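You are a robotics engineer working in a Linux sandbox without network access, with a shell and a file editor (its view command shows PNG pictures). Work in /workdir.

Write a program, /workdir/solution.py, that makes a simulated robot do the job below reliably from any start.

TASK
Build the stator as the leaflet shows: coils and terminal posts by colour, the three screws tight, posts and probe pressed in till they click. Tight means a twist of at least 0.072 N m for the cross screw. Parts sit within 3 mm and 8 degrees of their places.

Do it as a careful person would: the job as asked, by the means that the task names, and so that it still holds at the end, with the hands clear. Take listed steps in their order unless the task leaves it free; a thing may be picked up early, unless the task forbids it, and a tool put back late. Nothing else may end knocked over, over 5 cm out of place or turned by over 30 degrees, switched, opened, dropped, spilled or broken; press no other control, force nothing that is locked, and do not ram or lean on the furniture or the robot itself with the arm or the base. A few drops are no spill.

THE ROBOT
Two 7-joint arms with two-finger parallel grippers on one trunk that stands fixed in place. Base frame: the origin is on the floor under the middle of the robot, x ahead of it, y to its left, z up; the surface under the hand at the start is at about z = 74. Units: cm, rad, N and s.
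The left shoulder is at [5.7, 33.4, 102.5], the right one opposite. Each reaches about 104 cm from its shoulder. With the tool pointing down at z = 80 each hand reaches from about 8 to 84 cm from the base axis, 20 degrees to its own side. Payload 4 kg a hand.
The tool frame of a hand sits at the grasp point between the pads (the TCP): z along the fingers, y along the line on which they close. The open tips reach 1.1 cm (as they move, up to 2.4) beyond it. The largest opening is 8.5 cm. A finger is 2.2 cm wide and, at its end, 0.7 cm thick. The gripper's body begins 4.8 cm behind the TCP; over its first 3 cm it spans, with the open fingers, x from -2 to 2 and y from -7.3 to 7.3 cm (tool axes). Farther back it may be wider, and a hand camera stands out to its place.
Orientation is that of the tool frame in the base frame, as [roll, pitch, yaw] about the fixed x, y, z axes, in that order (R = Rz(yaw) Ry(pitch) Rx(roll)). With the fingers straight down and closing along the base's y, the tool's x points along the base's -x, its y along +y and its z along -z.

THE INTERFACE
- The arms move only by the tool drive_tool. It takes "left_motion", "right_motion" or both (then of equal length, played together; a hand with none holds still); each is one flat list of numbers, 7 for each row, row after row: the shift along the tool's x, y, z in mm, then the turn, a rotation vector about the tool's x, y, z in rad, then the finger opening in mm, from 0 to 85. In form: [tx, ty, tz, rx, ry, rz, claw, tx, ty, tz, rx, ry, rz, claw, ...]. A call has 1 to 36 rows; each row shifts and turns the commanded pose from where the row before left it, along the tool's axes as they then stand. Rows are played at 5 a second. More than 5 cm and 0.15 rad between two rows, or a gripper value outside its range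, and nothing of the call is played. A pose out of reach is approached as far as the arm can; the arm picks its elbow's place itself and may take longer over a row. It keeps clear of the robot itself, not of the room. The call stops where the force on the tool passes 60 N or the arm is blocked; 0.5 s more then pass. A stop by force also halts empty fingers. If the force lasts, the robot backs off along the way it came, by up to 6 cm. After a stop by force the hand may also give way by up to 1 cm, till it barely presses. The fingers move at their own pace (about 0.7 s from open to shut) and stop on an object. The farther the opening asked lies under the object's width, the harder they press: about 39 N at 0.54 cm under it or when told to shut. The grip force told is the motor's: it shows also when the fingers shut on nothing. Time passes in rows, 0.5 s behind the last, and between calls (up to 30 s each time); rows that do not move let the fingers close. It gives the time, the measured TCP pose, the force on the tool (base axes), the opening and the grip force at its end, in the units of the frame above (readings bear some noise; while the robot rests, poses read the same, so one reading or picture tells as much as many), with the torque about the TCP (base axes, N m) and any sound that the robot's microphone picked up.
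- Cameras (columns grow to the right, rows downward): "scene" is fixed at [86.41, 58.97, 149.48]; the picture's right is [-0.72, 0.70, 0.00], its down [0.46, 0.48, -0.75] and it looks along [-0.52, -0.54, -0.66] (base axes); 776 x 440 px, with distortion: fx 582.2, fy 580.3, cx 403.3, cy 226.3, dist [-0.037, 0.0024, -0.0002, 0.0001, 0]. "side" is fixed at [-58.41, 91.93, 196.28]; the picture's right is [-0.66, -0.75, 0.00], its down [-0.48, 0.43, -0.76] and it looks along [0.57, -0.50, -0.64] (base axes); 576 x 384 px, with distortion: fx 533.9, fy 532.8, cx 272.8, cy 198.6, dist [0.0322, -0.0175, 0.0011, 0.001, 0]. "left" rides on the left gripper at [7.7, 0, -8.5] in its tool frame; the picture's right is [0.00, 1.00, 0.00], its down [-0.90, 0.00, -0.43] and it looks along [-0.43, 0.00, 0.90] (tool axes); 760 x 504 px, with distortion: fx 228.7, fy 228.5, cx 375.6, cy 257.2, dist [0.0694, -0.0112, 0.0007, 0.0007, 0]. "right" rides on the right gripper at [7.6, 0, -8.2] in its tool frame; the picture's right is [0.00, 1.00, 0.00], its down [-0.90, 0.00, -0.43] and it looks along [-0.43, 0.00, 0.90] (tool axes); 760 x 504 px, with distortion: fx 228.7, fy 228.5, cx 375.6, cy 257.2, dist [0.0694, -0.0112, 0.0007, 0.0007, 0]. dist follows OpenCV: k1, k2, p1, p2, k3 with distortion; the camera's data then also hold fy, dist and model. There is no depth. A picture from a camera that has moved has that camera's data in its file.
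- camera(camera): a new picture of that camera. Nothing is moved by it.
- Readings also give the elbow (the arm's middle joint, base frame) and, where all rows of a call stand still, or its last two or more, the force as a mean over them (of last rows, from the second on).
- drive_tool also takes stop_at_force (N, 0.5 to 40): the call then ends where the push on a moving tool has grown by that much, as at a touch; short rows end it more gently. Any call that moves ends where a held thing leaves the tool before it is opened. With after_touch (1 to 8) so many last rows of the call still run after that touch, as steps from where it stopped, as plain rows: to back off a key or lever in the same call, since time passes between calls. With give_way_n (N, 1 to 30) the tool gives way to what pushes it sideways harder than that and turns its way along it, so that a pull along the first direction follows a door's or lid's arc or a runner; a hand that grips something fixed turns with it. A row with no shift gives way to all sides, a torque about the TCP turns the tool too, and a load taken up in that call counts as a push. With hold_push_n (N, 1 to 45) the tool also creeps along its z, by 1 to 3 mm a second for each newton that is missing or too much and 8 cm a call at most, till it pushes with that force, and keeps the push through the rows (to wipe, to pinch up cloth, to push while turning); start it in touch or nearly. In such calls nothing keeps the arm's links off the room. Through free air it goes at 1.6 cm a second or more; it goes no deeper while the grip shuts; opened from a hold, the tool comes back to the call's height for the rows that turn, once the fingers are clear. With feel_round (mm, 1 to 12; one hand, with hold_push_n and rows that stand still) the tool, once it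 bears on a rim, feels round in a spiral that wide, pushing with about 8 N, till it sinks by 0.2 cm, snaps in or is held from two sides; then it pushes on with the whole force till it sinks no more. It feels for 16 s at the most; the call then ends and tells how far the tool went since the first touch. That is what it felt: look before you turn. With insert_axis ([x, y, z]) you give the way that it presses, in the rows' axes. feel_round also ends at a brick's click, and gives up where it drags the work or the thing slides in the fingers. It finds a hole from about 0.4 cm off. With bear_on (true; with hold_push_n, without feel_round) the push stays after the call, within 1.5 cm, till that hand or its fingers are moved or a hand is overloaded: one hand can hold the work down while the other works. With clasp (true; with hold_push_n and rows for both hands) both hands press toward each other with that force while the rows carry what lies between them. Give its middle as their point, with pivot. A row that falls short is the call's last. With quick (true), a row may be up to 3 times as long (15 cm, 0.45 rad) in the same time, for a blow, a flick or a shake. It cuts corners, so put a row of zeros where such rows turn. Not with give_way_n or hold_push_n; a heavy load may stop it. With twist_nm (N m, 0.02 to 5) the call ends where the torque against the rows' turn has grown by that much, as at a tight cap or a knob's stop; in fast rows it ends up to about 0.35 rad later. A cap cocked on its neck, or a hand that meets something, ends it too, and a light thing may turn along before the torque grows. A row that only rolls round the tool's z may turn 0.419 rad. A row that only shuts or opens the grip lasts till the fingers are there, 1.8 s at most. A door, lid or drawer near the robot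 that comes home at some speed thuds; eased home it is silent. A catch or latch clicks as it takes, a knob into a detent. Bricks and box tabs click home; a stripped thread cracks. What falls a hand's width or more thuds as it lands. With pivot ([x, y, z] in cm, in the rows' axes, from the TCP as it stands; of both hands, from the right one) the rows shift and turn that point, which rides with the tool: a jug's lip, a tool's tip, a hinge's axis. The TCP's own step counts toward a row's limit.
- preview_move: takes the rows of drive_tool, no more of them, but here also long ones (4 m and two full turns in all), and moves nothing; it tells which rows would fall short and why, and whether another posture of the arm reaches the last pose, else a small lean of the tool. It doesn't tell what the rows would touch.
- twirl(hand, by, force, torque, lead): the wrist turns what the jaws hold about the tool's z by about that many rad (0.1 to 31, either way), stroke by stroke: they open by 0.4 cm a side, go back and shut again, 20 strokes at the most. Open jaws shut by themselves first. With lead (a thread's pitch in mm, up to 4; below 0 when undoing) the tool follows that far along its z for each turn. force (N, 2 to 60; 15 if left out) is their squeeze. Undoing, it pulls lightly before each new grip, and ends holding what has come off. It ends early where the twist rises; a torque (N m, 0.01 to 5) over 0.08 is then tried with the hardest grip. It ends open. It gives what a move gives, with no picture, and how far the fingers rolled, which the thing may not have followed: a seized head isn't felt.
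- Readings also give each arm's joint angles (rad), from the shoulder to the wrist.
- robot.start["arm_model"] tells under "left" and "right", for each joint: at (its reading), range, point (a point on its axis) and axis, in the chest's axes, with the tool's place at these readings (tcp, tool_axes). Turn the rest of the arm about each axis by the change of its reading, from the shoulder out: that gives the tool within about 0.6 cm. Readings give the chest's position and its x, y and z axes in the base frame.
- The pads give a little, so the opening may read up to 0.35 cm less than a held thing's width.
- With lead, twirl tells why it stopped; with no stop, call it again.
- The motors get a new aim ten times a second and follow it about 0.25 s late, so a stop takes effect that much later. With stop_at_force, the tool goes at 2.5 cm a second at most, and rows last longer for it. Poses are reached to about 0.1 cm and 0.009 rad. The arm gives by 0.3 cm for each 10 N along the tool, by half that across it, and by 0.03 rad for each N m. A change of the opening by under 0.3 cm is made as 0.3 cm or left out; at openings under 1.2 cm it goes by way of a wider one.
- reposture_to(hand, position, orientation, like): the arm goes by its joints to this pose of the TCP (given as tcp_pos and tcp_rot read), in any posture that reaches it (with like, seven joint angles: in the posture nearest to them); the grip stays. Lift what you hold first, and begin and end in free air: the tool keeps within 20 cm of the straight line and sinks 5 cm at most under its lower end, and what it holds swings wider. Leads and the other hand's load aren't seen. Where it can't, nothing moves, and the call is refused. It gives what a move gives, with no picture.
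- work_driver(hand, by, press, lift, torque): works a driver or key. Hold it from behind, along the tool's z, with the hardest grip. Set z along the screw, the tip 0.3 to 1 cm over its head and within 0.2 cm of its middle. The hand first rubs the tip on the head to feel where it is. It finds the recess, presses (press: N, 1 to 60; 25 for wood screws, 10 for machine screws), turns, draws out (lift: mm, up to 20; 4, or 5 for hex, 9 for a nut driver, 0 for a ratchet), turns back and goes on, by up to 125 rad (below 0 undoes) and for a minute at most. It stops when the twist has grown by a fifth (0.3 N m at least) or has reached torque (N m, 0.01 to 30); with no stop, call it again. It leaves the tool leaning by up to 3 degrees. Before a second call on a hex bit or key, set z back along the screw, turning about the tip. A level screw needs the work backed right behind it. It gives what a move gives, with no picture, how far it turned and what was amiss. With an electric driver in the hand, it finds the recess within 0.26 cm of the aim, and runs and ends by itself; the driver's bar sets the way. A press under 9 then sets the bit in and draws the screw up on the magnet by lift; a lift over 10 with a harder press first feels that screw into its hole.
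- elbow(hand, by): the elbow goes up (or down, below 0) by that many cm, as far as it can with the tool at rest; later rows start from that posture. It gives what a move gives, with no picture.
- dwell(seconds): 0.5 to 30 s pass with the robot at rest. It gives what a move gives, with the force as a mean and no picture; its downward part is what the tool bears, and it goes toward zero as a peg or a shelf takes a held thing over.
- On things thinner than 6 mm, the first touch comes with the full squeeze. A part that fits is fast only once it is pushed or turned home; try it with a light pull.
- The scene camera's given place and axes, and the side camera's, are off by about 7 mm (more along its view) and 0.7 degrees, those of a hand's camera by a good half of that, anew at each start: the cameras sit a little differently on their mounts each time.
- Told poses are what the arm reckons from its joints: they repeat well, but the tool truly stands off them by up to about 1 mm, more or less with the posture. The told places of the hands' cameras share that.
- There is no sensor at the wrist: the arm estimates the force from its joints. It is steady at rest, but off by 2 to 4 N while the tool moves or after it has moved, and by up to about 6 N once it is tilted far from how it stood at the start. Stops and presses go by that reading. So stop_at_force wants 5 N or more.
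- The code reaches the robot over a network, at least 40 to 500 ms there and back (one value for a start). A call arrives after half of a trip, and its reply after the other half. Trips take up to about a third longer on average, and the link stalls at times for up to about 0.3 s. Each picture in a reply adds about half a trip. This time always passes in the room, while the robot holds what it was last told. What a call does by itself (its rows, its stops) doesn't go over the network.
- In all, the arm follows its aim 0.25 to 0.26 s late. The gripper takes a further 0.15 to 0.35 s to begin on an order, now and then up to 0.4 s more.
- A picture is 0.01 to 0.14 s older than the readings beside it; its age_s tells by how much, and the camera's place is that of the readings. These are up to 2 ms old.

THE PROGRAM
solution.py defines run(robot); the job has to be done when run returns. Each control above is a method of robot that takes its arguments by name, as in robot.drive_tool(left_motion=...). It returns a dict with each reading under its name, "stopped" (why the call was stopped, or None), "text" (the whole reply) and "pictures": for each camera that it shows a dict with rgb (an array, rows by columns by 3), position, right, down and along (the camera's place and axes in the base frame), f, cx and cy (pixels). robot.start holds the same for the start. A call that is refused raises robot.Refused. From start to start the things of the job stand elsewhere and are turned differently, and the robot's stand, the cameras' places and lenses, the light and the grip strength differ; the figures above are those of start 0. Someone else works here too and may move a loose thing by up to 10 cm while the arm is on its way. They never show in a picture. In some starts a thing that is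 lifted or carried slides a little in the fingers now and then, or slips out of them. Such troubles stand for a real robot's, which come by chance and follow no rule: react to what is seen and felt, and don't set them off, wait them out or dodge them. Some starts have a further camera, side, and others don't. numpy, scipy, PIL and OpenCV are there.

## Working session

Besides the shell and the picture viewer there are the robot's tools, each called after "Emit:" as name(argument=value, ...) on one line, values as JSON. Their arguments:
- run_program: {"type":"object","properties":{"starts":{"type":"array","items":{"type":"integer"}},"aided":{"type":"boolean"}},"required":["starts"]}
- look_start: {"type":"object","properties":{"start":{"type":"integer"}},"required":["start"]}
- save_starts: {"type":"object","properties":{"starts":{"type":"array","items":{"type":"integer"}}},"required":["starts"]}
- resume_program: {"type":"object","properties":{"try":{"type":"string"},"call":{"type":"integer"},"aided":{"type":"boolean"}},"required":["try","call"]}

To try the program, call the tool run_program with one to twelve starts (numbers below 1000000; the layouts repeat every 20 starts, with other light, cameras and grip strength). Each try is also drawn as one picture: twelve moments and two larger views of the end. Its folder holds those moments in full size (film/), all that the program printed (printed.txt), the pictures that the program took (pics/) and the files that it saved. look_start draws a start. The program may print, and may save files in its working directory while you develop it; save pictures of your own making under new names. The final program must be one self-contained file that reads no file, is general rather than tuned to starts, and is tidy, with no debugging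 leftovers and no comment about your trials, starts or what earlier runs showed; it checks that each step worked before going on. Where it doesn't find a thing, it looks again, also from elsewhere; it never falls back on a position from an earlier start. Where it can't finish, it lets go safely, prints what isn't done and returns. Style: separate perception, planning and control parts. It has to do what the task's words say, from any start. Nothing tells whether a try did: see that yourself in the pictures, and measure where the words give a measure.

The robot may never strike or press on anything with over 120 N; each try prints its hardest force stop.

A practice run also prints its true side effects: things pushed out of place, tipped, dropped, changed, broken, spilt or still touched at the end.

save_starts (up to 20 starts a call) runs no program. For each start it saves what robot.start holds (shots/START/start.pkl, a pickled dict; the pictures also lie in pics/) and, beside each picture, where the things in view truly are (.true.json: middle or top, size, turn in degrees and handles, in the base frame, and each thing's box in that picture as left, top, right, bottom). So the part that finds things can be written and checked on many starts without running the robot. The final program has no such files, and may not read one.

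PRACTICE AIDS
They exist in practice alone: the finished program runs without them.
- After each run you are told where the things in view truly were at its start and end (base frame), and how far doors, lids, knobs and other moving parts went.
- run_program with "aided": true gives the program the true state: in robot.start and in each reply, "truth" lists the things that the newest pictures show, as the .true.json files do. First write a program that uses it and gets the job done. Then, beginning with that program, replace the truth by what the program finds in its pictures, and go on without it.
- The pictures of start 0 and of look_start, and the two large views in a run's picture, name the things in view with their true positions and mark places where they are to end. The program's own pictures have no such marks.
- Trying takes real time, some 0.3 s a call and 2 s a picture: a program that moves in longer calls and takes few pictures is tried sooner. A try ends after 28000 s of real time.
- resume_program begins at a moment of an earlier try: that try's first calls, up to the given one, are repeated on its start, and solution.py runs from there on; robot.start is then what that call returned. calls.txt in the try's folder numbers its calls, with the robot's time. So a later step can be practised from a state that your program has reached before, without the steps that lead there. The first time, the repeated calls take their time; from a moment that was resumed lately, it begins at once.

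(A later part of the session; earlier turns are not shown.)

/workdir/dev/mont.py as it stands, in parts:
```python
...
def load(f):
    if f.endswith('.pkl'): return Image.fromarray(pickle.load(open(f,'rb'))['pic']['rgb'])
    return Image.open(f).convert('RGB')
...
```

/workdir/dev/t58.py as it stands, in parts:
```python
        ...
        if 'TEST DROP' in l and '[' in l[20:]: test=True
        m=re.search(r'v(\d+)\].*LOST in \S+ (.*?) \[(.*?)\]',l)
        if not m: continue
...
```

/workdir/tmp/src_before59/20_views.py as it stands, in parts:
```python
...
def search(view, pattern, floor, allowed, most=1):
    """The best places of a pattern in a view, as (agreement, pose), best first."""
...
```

View /workdir/tmp/m.png

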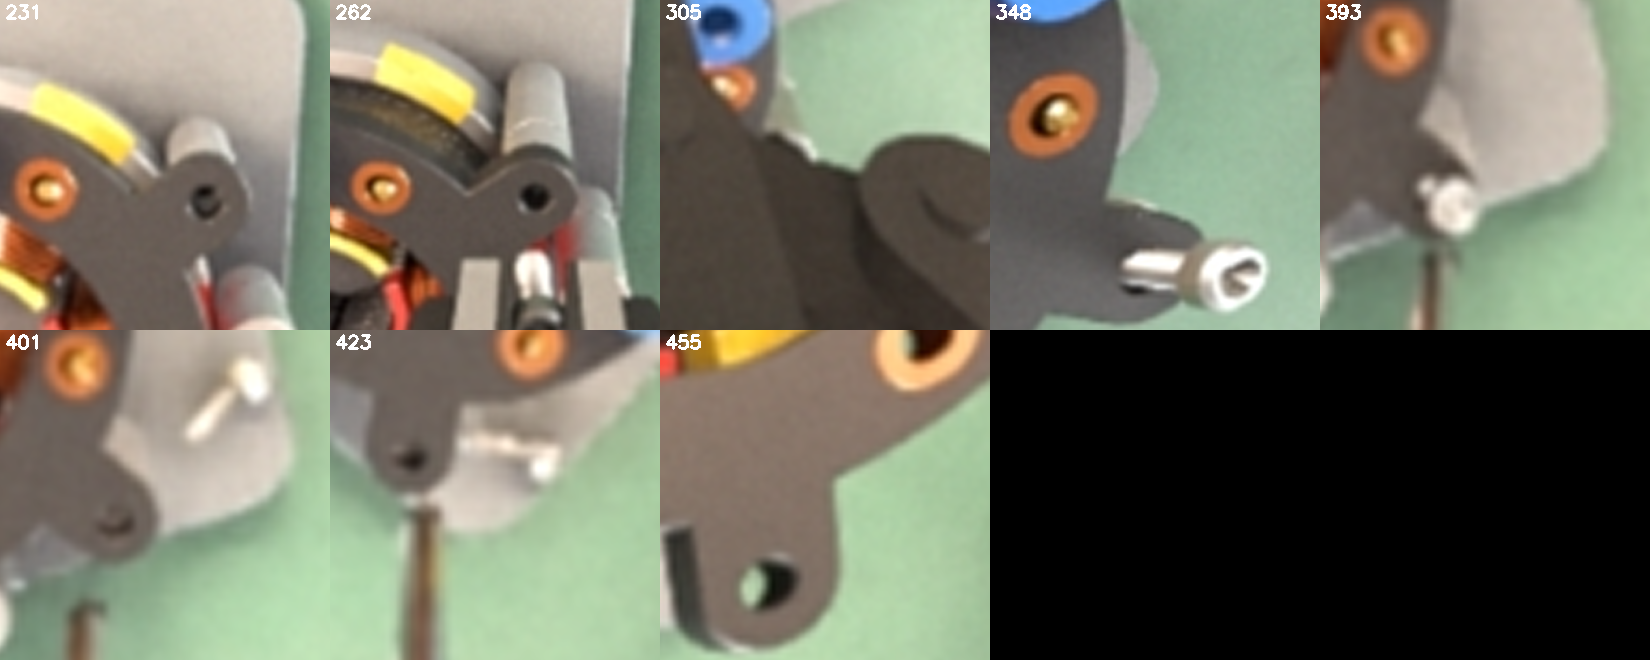

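```bash
cd /workdir; python - <<'E'
import glob,re
import numpy as np
rows=[]
for f in sorted(glob.glob('runs/0[345]*_start*/log.txt')):
    L=open(f).read().splitlines(); felt=None;ins=None;push=None
    for l in L:
        if '] inserted' in l: ins=re.search(r'\[([^\]]*)\] \[',l.split('inserted')[1]+' [').group(1); push=''
        if 'feel' in l or 'held from' in l or 'sank' in l or 'sinks' in l: push=l[-150:]
        if '] felt' in l: felt=re.search(r'\[([^\]]*)\]',l.split('felt')[1]).group(1)
        m=re.search(r'head at screw (\S+)',l)
        if m and felt: rows.append((float(m.group(1)),[float(x) for x in felt.split()],[float(x) for x in ins.split()],f[5:17],l.split()[0],push))
h=np.array([r[0] for r in rows]); print(len(h),np.histogram(h,np.arange(-.6,1.01,.1))[0])
print(np.histogram([r[1][2] for r in rows],np.arange(-.6,1.01,.1))[0]); print(np.histogram([r[2][2] for r in rows],np.arange(-.6,1.31,.1))[0])
for r in sorted(rows,key=lambda r:-max(r[0],r[1][2]))[:12]: print(r)
E
grep -n -B3 -A8 "inserted" runs/056_start78/log.txt | sed -n 1,14p | cut -c1-330; tail -140 runs/059_start100/calls.txt | head -5; awk '$4=="camera"{printf "%s ", $1}' runs/059_start100/calls.txt | tail -c 500
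```

```text
176 [  0   0   1   5  42 112   6   1   6   2   0   0   0   0   0   0]
[ 0  0  5 21 32 40 38 24 11  4  1  0  0  0  0  0]
[ 0  0  0  7 22 31 21 16  7  2  4  2  0  2  1 10 19 18  9]
(0.3, [-0.25, -0.13, 0.44], [0.02, -0.0, 1.25], '056_start81/', '[297', 'ool: stopped in row 3 (left hand): it sank and bears again, or is held from two sides | the left tool went since the first touch: [-0.26, -0.12, -0.8]')
(-0.02, [-0.06, -0.35, 0.38], [0.0, 0.01, 1.19], '043_start50/', '[257', 'ol: stopped in row 3 (left hand): it sank and bears again, or is held from two sides | the left tool went since the first touch: [-0.07, -0.36, -0.82]')
(-0.03, [-0.41, -0.12, 0.38], [0.07, 0.03, 1.19], '048_start56/', '[317', 'ool: stopped in row 3 (left hand): it sank and bears again, or is held from two sides | the left tool went since the first touch: [-0.46, -0.14, -0.8]')
(0.3, [-0.23, -0.13, -0.32], [-0.04, 0.02, 0.12], '036_start9/l', '[225', '')
(0.22, [0.17, 0.03, 0.3], [-0.08, 0.02, 1.12], '043_start42/', '[235', 'tool: stopped in row 3 (left hand): it sank and bears again, or is held from two sides | the left tool went since the first touch: [0.24, 0.04, -0.82]')
(-0.1, [0.17, 0.03, 0.3], [0.02, 0.08, -0.15], '043_start42/', '[277', '')
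(-0.03, [-0.04, 0.08, 0.29], [-0.01, 0.05, 0.33], '038_start21/', '[304', 'ool: stopped in row 3 (left hand): it sank and bears again, or is held from two sides | the left tool went since the first touch: [-0.04, 0.03, -0.04]')
(-0.13, [-0.59, 0.07, 0.29], [-0.07, -0.0, 1.73], '038_start31/', '[359', 'ool: stopped in row 3 (left hand): it sank and bears again, or is held from two sides | the left tool went since the first touch: [-0.52, 0.09, -1.45]')
(0.29, [0.29, -0.29, 0.22], [0.0, -0.03, 1.09], '043_start49/', '[308', 'ol: stopped in row 3 (right hand): it sank and bears again, or is held from two sides | the right tool went since the first touch: [0.3, -0.28, -0.85]')
(-0.1, [0.24, 0.14, 0.27], [0.0, 0.01, 1.21], '053_start73/', '[292', 'tool: stopped in row 3 (left hand): it sank and bears again, or is held from two sides | the left tool went since the first touch: [0.22, 0.12, -0.97]')
(0.26, [0.29, -0.29, 0.22], [0.02, 0.06, 0.27], '043_start49/', '[366', '')
(0.23, [-0.42, 0.24, 0.24], [-0.04, 0.0, 1.04], '036_start1/l', '[129', '_tool: stopped in row 3 (left hand): it sank and bears again, or is held from two sides | the left tool went since the first touch: [-0.4, 0.27, -0.8]')
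82-[242 t=600 v43] taker gap 0.88 False [-1.4 -0.1 -1.9] [ 2.9  2.3 -1.1]
83-[248 t=618 v44] housing [57.48 -9.97 74.  ] [-0. -0.]
84-[251 t=625 v44]    drive_tool: stopped in row 12 (left hand): the force on the tool changed by as much as was asked | 
85:[251 t=625 v44] inserted [-0.02  0.03  0.11] [-1.3  1.7  1.6]
86-[252 t=633 v44]    drive_tool: stopped in row 3 (left hand): it sank and bears again, or is held from two sides | the left tool went since the first touch: [-0.04, 0.03, -0.01]
87-[252 t=633 v44] felt [-0.05  0.06  0.11] [-1.5  2.   2.2]
88-[258 t=646 v44]    drive_tool: stopped in row 16 (left hand): the force on the tool changed by as much as was asked | 
89-[258 t=646 v44] head at screw -0.04 [-0.8 -0.2  2.1] 0.72
90-[259 t=647 v44] CHECKPOINT next: screw 2
91-[263 t=658 v45] pick screw right [ 69.24 -28.86  74.39] 0.78 [0.26 0.1  0.42 2.27] 0
92-[267 t=670 v45]    drive_tool: stopped in row 9 (right hand): the force on the tool changed by as much as was asked | 
93-[268 t=672 v45] gripped True -0.06 0.4 [-0.2  0.7  1.5]
--
100-[299 t=750 v47] taker gap 0.88 False [ 1.2 -0.7 -0.2] [ 0.9  1.7 -0.1]
740 2218.0 s reposture_to
741 2218.1 s camera
742 2224.6 s reposture_to
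743 2226.4 s reposture_to
744 2226.5 s camera
235 242 248 255 259 270 273 296 313 335 349 371 386 410 412 425 427 436 446 448 456 466 468 481 484 517 519 522 539 542 565 584 593 613 623 640 655 668 670 672 674 676 678 680 682 684 686 688 690 692 695 697 699 701 703 706 709 712 715 717 719 722 724 726 728 731 733 736 739 741 744 748 751 753 755 757 759 761 763 765 769 771 773 776 778 781 784 786 789 791 793 795 797 800 803 805 807 809 812 815 818 820 822 825 827 831 833 836 838 841 843 845 848 850 853 856 858 860 862 865 867 869 873 875 878 
```

View /workdir/runs/059_start100/film.png

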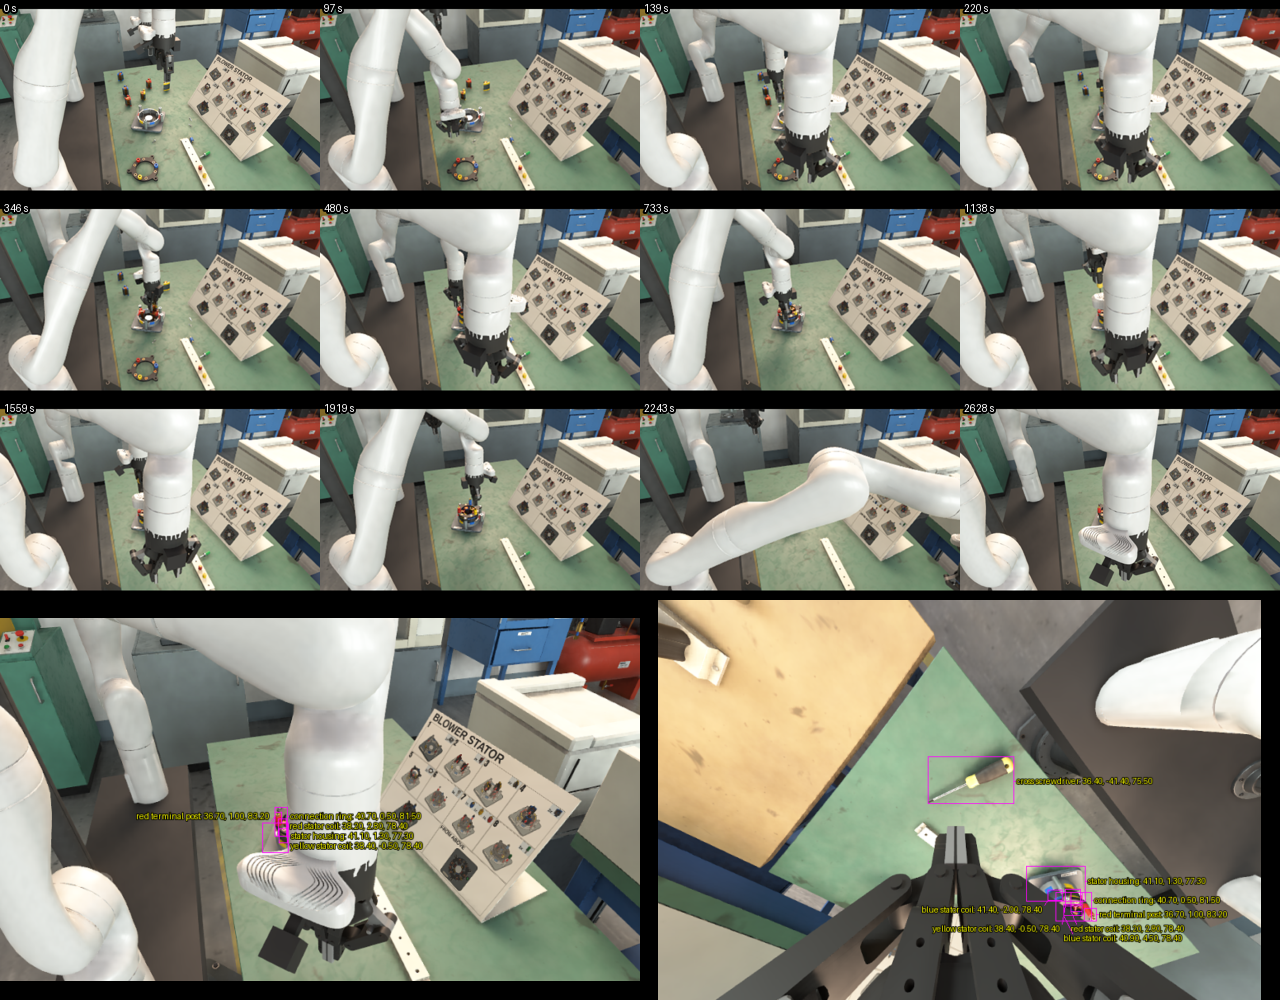

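```bash
cd /workdir; sed -n 650,672p runs/059_start100/calls.txt | awk '{printf "%s:%s:%s  ", $1,$2,substr($4,1,5)}'; echo; ls runs/059_start100/pics/*.png | xargs -n1 basename | grep -E "^(7[0-9][0-9])_" | tr '\n' ' '; for k in runs/059_start100/pics/7[0-9][0-9]_*.json; do python -c "
import json,sys;j=json.load(open('$k'));print('$k'[-14:],j['position'])"; done | head -14; grep -h -E "LOST in" runs/05[36]*_start*/log.txt runs/048*/log.txt | sed -E 's/.*LOST in //; s/\| stopped.*//' | cut -c1-70
```

```text
650:1955.3:drive  651:1956.2:drive  652:1957.2:drive  653:1959.2:drive  654:1960.2:drive  655:1960.3:camer  656:1961.8:drive  657:1962.7:drive  658:1964.8:drive  659:1965.6:drive  660:1966.7:drive  661:1968.9:drive  662:1970.3:drive  663:1971.3:drive  664:1976.9:repos  665:1980.9:repos  666:1982.1:drive  667:1987.2:repos  668:1987.3:camer  669:1991.5:repos  670:1991.6:camer  671:1997.2:repos  672:1997.2:camer  
701_right.png 716_right.png 729_right.png 731_right.png 733_right.png 735_right.png 737_right.png 739_right.png 742_right.png 744_right.png 746_right.png 748_right.png 750_right.png 752_right.png 754_right.png 757_right.png 759_right.png 761_right.png 763_right.png 765_right.png 768_left.png 771_right.png 774_left.png 777_right.png 779_right.png 782_right.png 785_left.png 787_left.png 789_left.png 791_left.png 794_right.png 796_right.png 799_left.png 701_right.json [66.85, -22.89, 92.99]
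716_right.json [46.02, -13.05, 93.05]
729_right.json [43.18, -12.14, 100.53]
731_right.json [41.87, -24.82, 100.55]
733_right.json [22.31, -13.96, 100.51]
735_right.json [57.23, -12.11, 100.46]
737_right.json [41.8, 3.18, 100.51]
739_right.json [24.18, -31.24, 100.54]
742_right.json [55.82, -31.22, 100.48]
744_right.json [27.84, 3.19, 100.58]
746_right.json [44.32, 3.13, 102.58]
748_right.json [54.03, -3.74, 100.49]
750_right.json [41.85, -45.25, 100.48]
752_right.json [69.85, -10.87, 100.48]
drive_tool yellow coil [41.9  20.03 80.07] [1.72, 2.05]
reposture_to screw [ 49.09 -20.19  78.67] [2.44, 0.0]
reposture_to screwdriver [43.82 -4.04 93.67] [4.09, 2.11]
reposture_to screwdriver [ 47.74 -11.34  91.22] [4.03, 1.95]
drive_tool blue post [ 58.81 -23.31  77.6 ] [4.12, 0.0]
reposture_to blue coil [31.03 31.46 79.99] [3.32, 1.67]
work_driver screwdriver [63.17  0.36 90.47] [2.0, 4.07]
reposture_to screwdriver [45.88 19.18 78.86] [4.6, 1.67]
reposture_to probe [ 72.85 -35.02  80.74] [0.0, 0.0]
reposture_to yellow coil [56.13 33.3  80.09] [1.72, 2.04]
reposture_to probe [ 69.13 -37.61  77.59] [0.0, 0.0]
drive_tool screw [ 41.81 -32.13  74.53] [1.6, 0.0]
reposture_to screw [ 72.87 -17.35  77.23] [0.0, 0.0]
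drive_tool red coil [43.85 12.24 80.08] [1.72, 2.0] 
reposture_to blue coil [53.92 28.65 79.99] [1.72, 2.0] 
reposture_to screw [50.16  1.32 76.83] [0.0, 0.0] 
reposture_to blue coil [41.98 33.7  80.02] [1.72, 1.96] 
reposture_to screwdriver [43.57 13.31 94.65] [2.16, 4.12] 
drive_tool red coil [37.62  6.05 80.07] [1.66, 1.96] 
drive_tool screw [61.61 -9.1  77.25] [3.03, 0.0] 
reposture_to screw [ 65.07 -19.74  77.8 ] [0.0, 0.0] 
reposture_to screwdriver [55.79 -4.36 91.01] [2.04, 4.03] 
reposture_to screwdriver [43.88 11.12 78.12] [1.66, 4.03] 
reposture_to blue post [54.97  0.22 78.97] [3.89, 0.0] 
reposture_to ring [ 39.93 -13.73  76.94] [0.87, 2.05] 
drive_tool screw [ 40.81 -25.92  77.27] [0.0, 0.0]
drive_tool screw [ 40.69 -25.96  77.26] [0.0, 0.0]
reposture_to yellow coil [39.35 -4.89 86.44] [1.73, 1.99]
reposture_to yellow coil [42.94  9.   80.  ] [1.84, 1.99]
drive_tool yellow coil [38.99  6.54 78.28] [1.88, 1.99]
drive_tool screw [55.86 -6.82 77.19] [0.0, 0.0]
reposture_to blue coil [35.99 48.51 80.22] [1.71, 2.0]
reposture_to ring [ 39.4  -18.56  79.17] [0.84, 2.0]
reposture_to screw [ 53.23 -17.41  78.24] [0.0, 0.0]
reposture_to screw [49.2  11.77 77.22] [2.39, 0.0]
reposture_to probe [ 62.   -28.6   79.66] [0.0, 0.0]
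reposture_to blue coil [43.45  8.52 85.17] [1.73, 2.03]
drive_tool blue coil [36.51 18.49 80.08] [1.73, 2.03]
reposture_to screw [59.47  0.91 78.91] [0.0, 0.0]
reposture_to yellow coil [45.65 20.09 80.1 ] [1.73, 2.0]
reposture_to screwdriver [37.95 22.97 92.11] [3.81, 2.08]Exception ignored on flushing sys.stdout:
BrokenPipeError: [Errno 32] Broken pipe
Exception ignored on flushing sys.stdout:
BrokenPipeError: [Errno 32] Broken pipe
Exception ignored on flushing sys.stdout:
BrokenPipeError: [Errno 32] Broken pipe
Exception ignored on flushing sys.stdout:
BrokenPipeError: [Errno 32] Broken pipe
Exception ignored on flushing sys.stdout:
BrokenPipeError: [Errno 32] Broken pipe
Exception ignored on flushing sys.stdout:
BrokenPipeError: [Errno 32] Broken pipe
Exception ignored on flushing sys.stdout:
BrokenPipeError: [Errno 32] Broken pipe
Exception ignored on flushing sys.stdout:
BrokenPipeError: [Errno 32] Broken pipe
Exception ignored on flushing sys.stdout:
BrokenPipeError: [Errno 32] Broken pipe
Exception ignored on flushing sys.stdout:
BrokenPipeError: [Errno 32] Broken pipe
Exception ignored on flushing sys.stdout:
BrokenPipeError: [Errno 32] Broken pipe
Exception ignored on flushing sys.stdout:
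BrokenPipeError: [Errno 32] Broken pipe
Exception ignored on flushing sys.stdout:
BrokenPipeError: [Errno 32] Broken pipe
Exception ignored on flushing sys.stdout:
BrokenPipeError: [Errno 32] Broken pipe
Exception ignored on flushing sys.stdout:
BrokenPipeError: [Errno 32] Broken pipe
Exception ignored on flushing sys.stdout:
BrokenPipeError: [Errno 32] Broken pipe
Exception ignored on flushing sys.stdout:
BrokenPipeError: [Errno 32] Broken pipe
Exception ignored on flushing sys.stdout:
BrokenPipeError: [Errno 32] Broken pipe
Exception ignored on flushing sys.stdout:
BrokenPipeError: [Errno 32] Broken pipe
```

```bash
cd /workdir; grep -h "SETBACK" runs/05[36]*_start*/log.txt runs/048*/log.txt | sed -E 's/^\[[^]]*\] SETBACK //; s/^(tightening screw|screw) [0-9]//' | grep -v "got away" | sort | uniq -c | sort -rn | head -20; for s in 91 98 101; do echo == $s; a=$(grep -n work_driver runs/059_start$s/calls.txt | head -1 | cut -d: -f1); awk -v a=$a 'NR>=a && NR<a+190 {printf "%s", ($4=="camera"?"C["$1"]":($4=="work_driver"?"W"int($2-t):($4=="reposture_to"?"r":".")))} {t=$2}' runs/059_start$s/calls.txt; echo; done; grep -h " bit " runs/05[36]*_start*/log.txt | awk '{print $5,$6,$7,$8,$9,$10,$11}' | awk '$2<0.7 || $1>1 || $1<-1' | head -20
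```

```text
      7  the screwdriver doesn't sit straight in the hand
      3 probe the probe couldn't be picked up
      3  the screw doesn't get tight
      2 in recovery the handover failed
      2  the screwdriver couldn't be picked up
      2  the hands find no place to meet
      2  the handover failed
      1 probe no probe is to be had
      1 in recovery a move was stopped: stopped (left hand): the force on the tool passed its limit at 60 N (the readings are from after the stop); the commanded pose is now the measured one
      1 blue post the blue post won't go into its hole
      1  the left arm finds no way
      1  no screwdriver is to be had
      1  no screw is to be had
== 91
W56W46W44W13.rr...C[340]rrC[343].W58W46W43W7.rr.....C[357]......C[364]......C[371]....C[376]rrC[379]...W62.rrC[387]...W17.rr....C[399]....C[404]......C[411]....C[416]......C[423]......C[430]r.....C[437]......C[444].....C[450]....C[455].r..r.....rrrr.....rC[476]..rrC[481]........rr.rr.......rr.....C[509]rC[511].W28..C[516]...
== 98
W70W55W48W13.rr...C[360]rC[362]...W63W51W49W9W7.rr...C[377]rrC[380].W53.rrC[386]...W14.rr.....C[399].....C[405]......C[412]....C[417]rr.....C[425]rr...C[431]....C[436]rr.....C[444]......C[451].rr....rr......rrrrr.....rC[478]..rrC[483]........rr.rr.......r......C[511]rC[513]...W56W47W43W7.r...r.......rrrrr.
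== 101
W62W48W50W9W7.rr.....C[349]rrC[352]...W30..C[359]..W62.r...C[368]rC[370]...W22..C[377]...W25.rr.....C[390]rC[392].W29.rrC[398]..W22.r....C[408]rC[410]...W62.rC[417].W22.r...C[425]....C[430].....C[436].....C[442]rrr.....C[451]......C[458]......C[465]....C[470]....C[475]......C[482].rr....rr.....rrrr......rC[508]..rC[512]........rrr.r
the bit has left its recess |
the bit has slid off the head
the bit has left its recess |
the bit has slid off the head
the bit has slid off the head
the bit has found no recess |
the bit has found no recess |
3.1 0.97 [ 1.28 0.28 19.61] 2.97
the bit has slid off the head
the bit has left its recess |
the bit has slid off the head
the bit has left its recess |
the bit has slid off the head
the bit has left its recess |
the bit has slid off the head
the bit has left its recess |
the bit has slid off the head
the bit has left its recess |
the bit has found no recess |
the bit has found no recess |
```

```bash
cd /workdir; ls; wc -l src/*.py; cat src/50_job.py
```

```text
dev
log.txt
pics
runs
shots
solution.py
src
start0
tmp
   262 src/10_common.py
   366 src/20_views.py
   300 src/22_shapes.py
   610 src/24_scene.py
   266 src/30_planning.py
   284 src/32_tasks.py
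   247 src/40_control.py
   155 src/42_lookout.py
   264 src/44_handler.py
   360 src/50_job.py
  3114 total


# ======================================================================================
# The job
# ======================================================================================

TRIES, PATIENCE = 8, 1500.0
PRESS_FORCES = (20, 28, 36, 45)
TIGHT, THREAD_TURN, THREAD_LENGTH = 0.15, 38.0, 0.5


def nudge(count):
    """Nothing at the first try, then small shifts to all sides."""
    return shift(*polar(0.13 * min(count, 1), 2.4 * count))


class Job:
    """The leaflet's steps. Each can be begun anew after a setback."""

    def __init__(self, robot):
        self.rig, self.scene = Rig(robot), Scene()
        self.mover = Mover(self.rig, self.scene)
        self.lookout = Lookout(self.mover)
        self.handler = Handler(self.lookout)
        self.pegs, self.clicks_before, self.turned = {}, {}, Counter()

    def steps(self):
        steps = [("finding the parts", self.lookout.survey)]
        steps += [(f"{colour} coils", partial(self.fit_coils, colour)) for colour in POCKETS]
        steps.append(("ring", self.fit_ring))
        steps += [(f"screw {k}", partial(self.fit_screw, hole)) for k, hole in enumerate(SCREW_HOLES, 1)]
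        steps += [(f"tightening screw {k}", partial(self.tighten, hole)) for k, hole in enumerate(SCREW_HOLES, 1)]
        steps.append(("laying the screwdriver down", self.lay_driver_down))
        steps += [(hole.kind.name, partial(self.fit_till_click, hole)) for hole in CLICK_HOLES]
        return steps + [("putting the screwdriver back", self.put_back_driver)]

    def attempt(self, name, work):
        """Tells whether a step gets done within its tries. Things are sought for as long as patience lasts."""
        self.lookout.deadline = self.rig.clock + PATIENCE
        for _ in range(TRIES):
            try:
                work()
                return True
            except Setback as setback:
                print(f"{name}: {setback}")
                note("SETBACK", name, setback)
                self.recover(setback)
                if isinstance(setback, Missing):
                    break
        return False

    def recover(self, setback):
        """Empties the hands and looks at what may have changed."""
        lost = None
        for count in range(5):
            lost = setback.thing if isinstance(setback, Lost) else lost
            try:
                for arm in self.rig.arms:
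                    if arm.load and count > 1:
                        lost = self.handler.shed(arm)
                self.handler.free_hands()
                if lost:
                    self.lookout.follow(lost)
                if self.scene.loose(HOUSING):
                    self.lookout.review_housing()
                return
            except Setback as another:
                note("SETBACK in recovery", another)
                setback = another

    def finish(self):
        """Lets go of what is still held, low over the bench if there's no better way, and clears the hands."""
        for arm in self.rig.arms:
            with contextlib.suppress(Setback):
                if arm.load:
                    self.handler.shed(arm)
        for arm in self.rig.arms:
            with contextlib.suppress(Setback):
                self.mover.park(arm)

    # ---- Coils and ring ----

    def fit_coils(self, colour):
        seats = [upright(0, 0, COIL_SEAT, angle) for angle in POCKETS[colour]]
        while self.scene.wanted(COILS[colour]):
            free = [seat for seat in seats if not any(np.allclose(seat, part.pose) for part in self.scene.fitted)]
            self.set_in(COILS[colour], free, self.lower_coil)

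    def fit_ring(self):
        if self.scene.wanted(RING):
            self.set_in(RING, [shift(z=PILLAR_TOP)], self.lower_ring)

    def bring(self, kind, seats):
        """Holds a part above one of its seats. One that has toppled or is out of the way is set up anew first."""
        for _ in range(8):
            things, housing = self.lookout.find(kind), self.scene.housing
            goals = [housing.pose @ seat for seat in seats]
            plan = self.handler.plan_transfer([thing for thing in things if thing.stands], goals, housing)
            if not plan:
                self.handler.restage(things)
            elif self.handler.pick(plan):
                self.mover.send(plan.arm, raised(plan.arm.tool_for(goals[plan.goal]), HOVER), plan.last)
                return plan
        raise Setback(f"the {kind.name} couldn't be picked up")

    def set_in(self, kind, seats, lower):
        """Lowers a part into a seat and sees that it lies there, even if it fell; else it is lifted and tried again."""
        plan = self.bring(kind, seats)
        arm, seat = plan.arm, seats[plan.goal]
        for count in range(7):
            above = raised(arm.tool_for(self.scene.housing.pose @ seat), HOVER)
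            with contextlib.suppress(Lost):
                view = arm.look()
                self.lookout.check_load(arm, view)
                self.lookout.check_housing(arm, view)
                if lower(arm, self.scene.housing.pose @ seat @ nudge(count)):
                    self.handler.let_go(arm, 0.5)
            if not arm.load:
                arm.rise(above[2, 3] - arm.pose[2, 3])
                found = self.lookout.check_seat(arm, kind, seat)
                self.scene.fitted.append(Thing(kind, seat))
                if found is None:
                    return
                grasp = replace(plan.grasp, opening=plan.grasp.width + 0.8)
                arm.grip(grasp.opening)
                self.mover.send(arm, raised(found @ grasp.tool, HOVER))
                if not self.handler.take(arm, Thing(kind, found), grasp):
                    raise Setback(f"the {kind.name} sits badly and can't be gripped")
                self.scene.fitted.pop()
            arm.rise(above[2, 3] - arm.pose[2, 3])
        raise Setback(f"the {kind.name} won't go into its place")

    @staticmethod
    def lower_coil(arm, pose):
        """Tells whether it gets into its pocket. A fingertip may meet the next coil; then it falls the last bit."""
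        entry, tool = arm.tool_for(pose @ shift(x=-0.1)), arm.tool_for(pose @ shift(x=0.03))
        arm.glide(raised(entry, HOVER - 1))
        arm.settle(raised(entry, HOVER - 1))
        arm.glide(raised(entry, 1.75), 0.5, stop_at_force=8)
        note("entered", (arm.pose - entry)[:3, 3], arm.force)
        if arm.pose[2, 3] - tool[2, 3] > 2.05:
            return False
        arm.glide(raised(tool, 1.7), 0.3, stop_at_force=8)
        arm.glide(raised(tool, -0.3), 0.3, stop_at_force=7)
        note("lowered", (arm.pose - tool)[:3, 3], arm.force)
        return True

    @staticmethod
    def lower_ring(arm, pose):
        """Tells whether it gets down over the coils' pins."""
        height = arm.touch(arm.tool_for(pose), 1.5, -0.3)
        note("lowered", (arm.pose - arm.tool_for(pose))[:3, 3], arm.force)
        return height < 0.5

    # ---- Screws, posts and probe ----

    def insert(self, hole):
        """Stands a peg in its hole. One that slips away right above may have fallen in."""
        peg, holds = hole.kind.peg, []
        hover = max(hole.depth, peg.length - peg.neck) + 2
        for arm, lean in itertools.product(self.rig.arms, rad([0, 8, -8, 16, -16])):
            head = head_grasp(peg, lean)
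            tools = [self.scene.seat(hole) @ grasp.tool for grasp in spun(head)]
            cost = head.cost + plan_stance(arm, self.mover.planner(arm), tools, head.width + 0.6, hover).cost
            holds += [(arm, replace(head, cost=cost))] if np.isfinite(cost) else []
        arm = self.handler.take_by_head(hole.kind, holds)
        tools = [self.scene.seat(hole) @ grasp.tool for grasp in spun(Grasp(inverse(arm.load.pose), 0, 0), 24)]
        stance = plan_stance(arm, self.mover.planner(arm), tools, arm.gap + 0.6, hover)
        self.clicks_before[hole] = self.rig.clicks
        try:
            self.mover.go_over(stance, hover)
            self.find_hole(arm, hole, hover)
            self.handler.let_go(arm, 0.6)
        except Lost as lost:
            if distance(lost.thing.middle, self.scene.seat(hole)[:3, 3]) > 4:
                raise
        self.pegs[hole] = Thing(hole.kind, inverse(self.scene.housing.pose) @ self.scene.seat(hole))
        self.scene.fitted.append(self.pegs[hole])
        arm.rise(max(stance.tool[2, 3] + hover - arm.pose[2, 3], 0))

    def find_hole(self, arm, hole, hover):
        for count in range(2):
            self.lookout.check_housing(arm, arm.look())
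            note_truth(self.rig, arm.held)
            seat = self.scene.seat(hole) @ nudge(count)
            tool = arm.tool_for(along(UP, seat[:3, 3], arm.held.pose[:3, 0]))
            if self.lower_peg(arm, tool, hole.depth):
                return
            arm.rise(tool[2, 3] + hover - arm.pose[2, 3])
        raise Setback(f"the {hole.kind.name} won't go into its hole")

    @staticmethod
    def lower_peg(arm, tool, depth):
        """Feels it into its hole, and tells whether it comes to bear deep in there."""
        height = arm.touch(tool, depth + 0.6, -0.8)
        note("inserted", (arm.pose - tool)[:3, 3], arm.force)
        if height < -0.7:
            return False
        hemmed_in = "held from two sides" in (arm.push(8, 3, feel_round=4)["stopped"] or "")
        note("felt", (arm.pose - tool)[:3, 3], arm.force)
        highest, play = (depth - 0.15, 0.65) if hemmed_in else (depth / 2, 0.35)
        return -0.7 < arm.pose[2, 3] - tool[2, 3] < highest and distance(arm.pose[:3, 3], tool[:3, 3]) < play

    def finger_on(self, hole):
        """Sets shut fingertips on the head of a peg, which is first put into its hole. Gives the arm."""
        if hole not in self.pegs:
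            self.insert(hole)
        top, proud = apply(self.scene.seat(hole), hole.kind.peg.length * UP), 0.15
        stance = self.mover.handiest(plan_poke(arm, self.mover.planner(arm), top + proud * UP, fingertip(0) * UP, 0,
                                               hole.depth + 2) for arm in self.rig.arms)
        self.mover.go_over(stance, hole.depth + 2)
        stance.arm.grip(0)
        height = stance.arm.touch(stance.tool, hole.depth + 0.3, -0.9) + proud
        note("head at", hole.kind.name, round(height, 2), stance.arm.force, round(stance.cost, 2))
        if height < -0.55:
            self.scene.fitted.remove(self.pegs.pop(hole))
            raise Lost(Thing(hole.kind, self.scene.seat(hole)))
        return stance.arm

    def fit_screw(self, hole):
        self.finger_on(hole).rise(3)

    def fit_till_click(self, hole):
        arm = self.finger_on(hole)
        for force in PRESS_FORCES:
            if self.rig.clicks == self.clicks_before[hole]:
                arm.push(force, 12, give_way_n=2)
                note("pushed", force, arm.pose[:3, 3], arm.force)
        arm.rise(3)
        if self.rig.clicks == self.clicks_before[hole]:
            raise Setback(f"the {hole.kind.name} didn't click")

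    # ---- The screwdriver ----

    def head_of(self, hole):
        """The top of a screw, as far as it has been driven."""
        sunk = THREAD_LENGTH * min(self.turned[hole] / THREAD_TURN, 1)
        return apply(self.scene.housing.pose, hole.tip + (PILLAR_TOP + SCREW.length - sunk) * UP)

    def take_driver(self, holes):
        """Gets the driver into the hand that can hold it most upright over some screws."""
        head, holds = head_grasp(DRIVER, 0), []
        for arm in self.rig.arms:
            cost = max(plan_poke(arm, self.mover.planner(arm), self.head_of(hole), inverse(head.tool)[:3, 3],
                                 head.width, 2.5).cost for hole in holes)
            holds += [(arm, replace(head, cost=cost))] if np.isfinite(cost) else []
        return self.handler.take_by_head(SCREWDRIVER, holds)

    def gauge_driver(self, arm):
        """Finds the driver's tip over free bench, and sets the driver straight where it has tipped in the grip."""
        def costs(spots):
            return distance(spots, arm.pose[:3, 3]) + 18 * self.scene.risk(spots + DRIVER.length / 2 * UP)

        for spot in self.mover.over_bare_bench(arm, arm.load.pose[:3, 3], 2 * CARRY, costs):
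            for straighten in (False, True):
                if not self.find_tip(arm, spot, straighten):
                    break
                if abs(arm.load.pose[0, 3]) < 0.8:
                    return
        raise Setback("the screwdriver doesn't sit straight in the hand")

    @staticmethod
    def find_tip(arm, spot, straighten=False):
        """Finds the tip's depth by touch and its offset by sight. While it rests, the hand can move over it."""
        height = arm.touch(shift(*spot - arm.held.pose[:3, 3]) @ arm.pose, 1.5, -1.5)
        arm.load.pose = shift(z=height) @ arm.load.pose
        if straighten:
            goal = arm.pose @ shift(x=arm.load.pose[0, 3])
            arm.drive([arm.pose] * 2 + between(arm.pose, goal, 8) + [goal] * 2, hold_push_n=8)
            arm.load.pose = along(-UP, arm.load.pose[2, 3] * UP, arm.load.pose[:3, 0])
        arm.rise(3)
        found = bit_in_view(arm.look(), arm.load.pose)
        note("bit", round(height, 2), round(found.share, 2), found.pose[:3, 3], arm.gap)
        if found.share > 0.65:
            arm.load.pose = found.pose
        return found.share > 0.65 and abs(height) < 1.3

    def set_driver_on(self, arm, hole):
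        """Holds the driver's tip just over a screw's head. Gives False if it has slid out so far that it touches."""
        tip = arm.load.pose[:3, 3]
        stance = plan_poke(arm, self.mover.planner(arm), self.head_of(hole), tip, arm.gap, 2.5)
        self.mover.go_over(stance, 2.5)
        self.lookout.check_housing(arm, arm.look())
        tool = shift(*(self.head_of(hole) + 0.6 * UP - apply(stance.tool, tip))) @ stance.tool
        if arm.glide(tool, 1.0, stop_at_force=9)["stopped"]:
            arm.load.pose = shift(z=arm.held.pose[2, 3] - self.head_of(hole)[2]) @ arm.load.pose
            arm.rise(3)
            return False
        arm.settle(tool)
        note("aim", arm.held.pose[:3, 3], "lean", round(np.degrees(angle_between(arm.pose[:3, 2], -UP)), 1), arm.joints)
        note_truth(self.rig, Thing(SCREWS, self.scene.seat(hole)))
        return True

    def drive_screw(self, arm, hole):
        """Tells whether the screw has twice in a row resisted the twist."""
        resisted = 0
        for _ in range(8):
            reply = self.rig.call("work_driver", hand=arm.name, by=60, press=10, lift=4, torque=TIGHT)
            self.turned[hole] += reply.get("turned") or 0
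            resisted = resisted + 1 if "twist" in (reply["stopped"] or "") else 0
            if resisted == 2 or reply["stopped"] and not resisted:
                break
        arm.rise(2)
        return resisted == 2

    def driver_hand(self):
        """The arm that holds the driver ready for work, or None."""
        return next((arm for arm in self.rig.arms if arm.load and arm.load.kind is SCREWDRIVER and arm.holds_head),
                    None)

    def tighten(self, hole):
        """A screw that resists before it has been run down is tried a second time, with the driver set on anew."""
        if not self.driver_hand():
            self.handler.free_hands()
            self.take_driver(SCREW_HOLES[SCREW_HOLES.index(hole):])
        arm, proofs = self.driver_hand(), 0
        for _ in range(6):
            self.gauge_driver(arm)
            for _ in range(2):
                if not self.set_driver_on(arm, hole):
                    break
                if self.drive_screw(arm, hole):
                    proofs += 1
                    if proofs == 2 or self.turned[hole] > 0.6 * THREAD_TURN:
                        return
        raise Setback("the screw doesn't get tight")

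    def driver_places(self):
        """Where the driver lay, and right beside that."""
        return [shift(*way) @ self.handler.homes[SCREWDRIVER] for way in [0 * UP, *circle(1.0, 4, 0)]]

    def lay_driver_down(self):
        if self.driver_hand():
            self.handler.put_down(self.handler.pass_back(self.driver_hand()), self.driver_places())
        self.handler.free_hands()

    def put_back_driver(self):
        home = Thing(SCREWDRIVER, self.handler.homes[SCREWDRIVER])
        for _ in range(6):
            driver = self.lookout.find(SCREWDRIVER)[0]
            if not self.lookout.inspect(driver):
                continue
            angle = angle_between(driver.pose[:3, 2], home.pose[:3, 2])
            note("driver home", round(distance(driver.middle, home.middle), 2), round(angle, 2))
            if distance(driver.middle, home.middle) < 3.5 and angle < 0.35:
                return
            if not self.handler.move(driver, self.driver_places()):
                self.handler.restage([driver])
        raise Setback("the screwdriver isn't back in its place")


def run(robot):
    job = Job(robot)
    steps = job.steps()
    steps = restore(job, steps)
    while steps and job.attempt(*steps[0]):
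        steps.pop(0)
        checkpoint(job, steps)
    job.finish()
    print("Not done: " + ", ".join(name for name, _ in steps) if steps else "The stator is built.")
```

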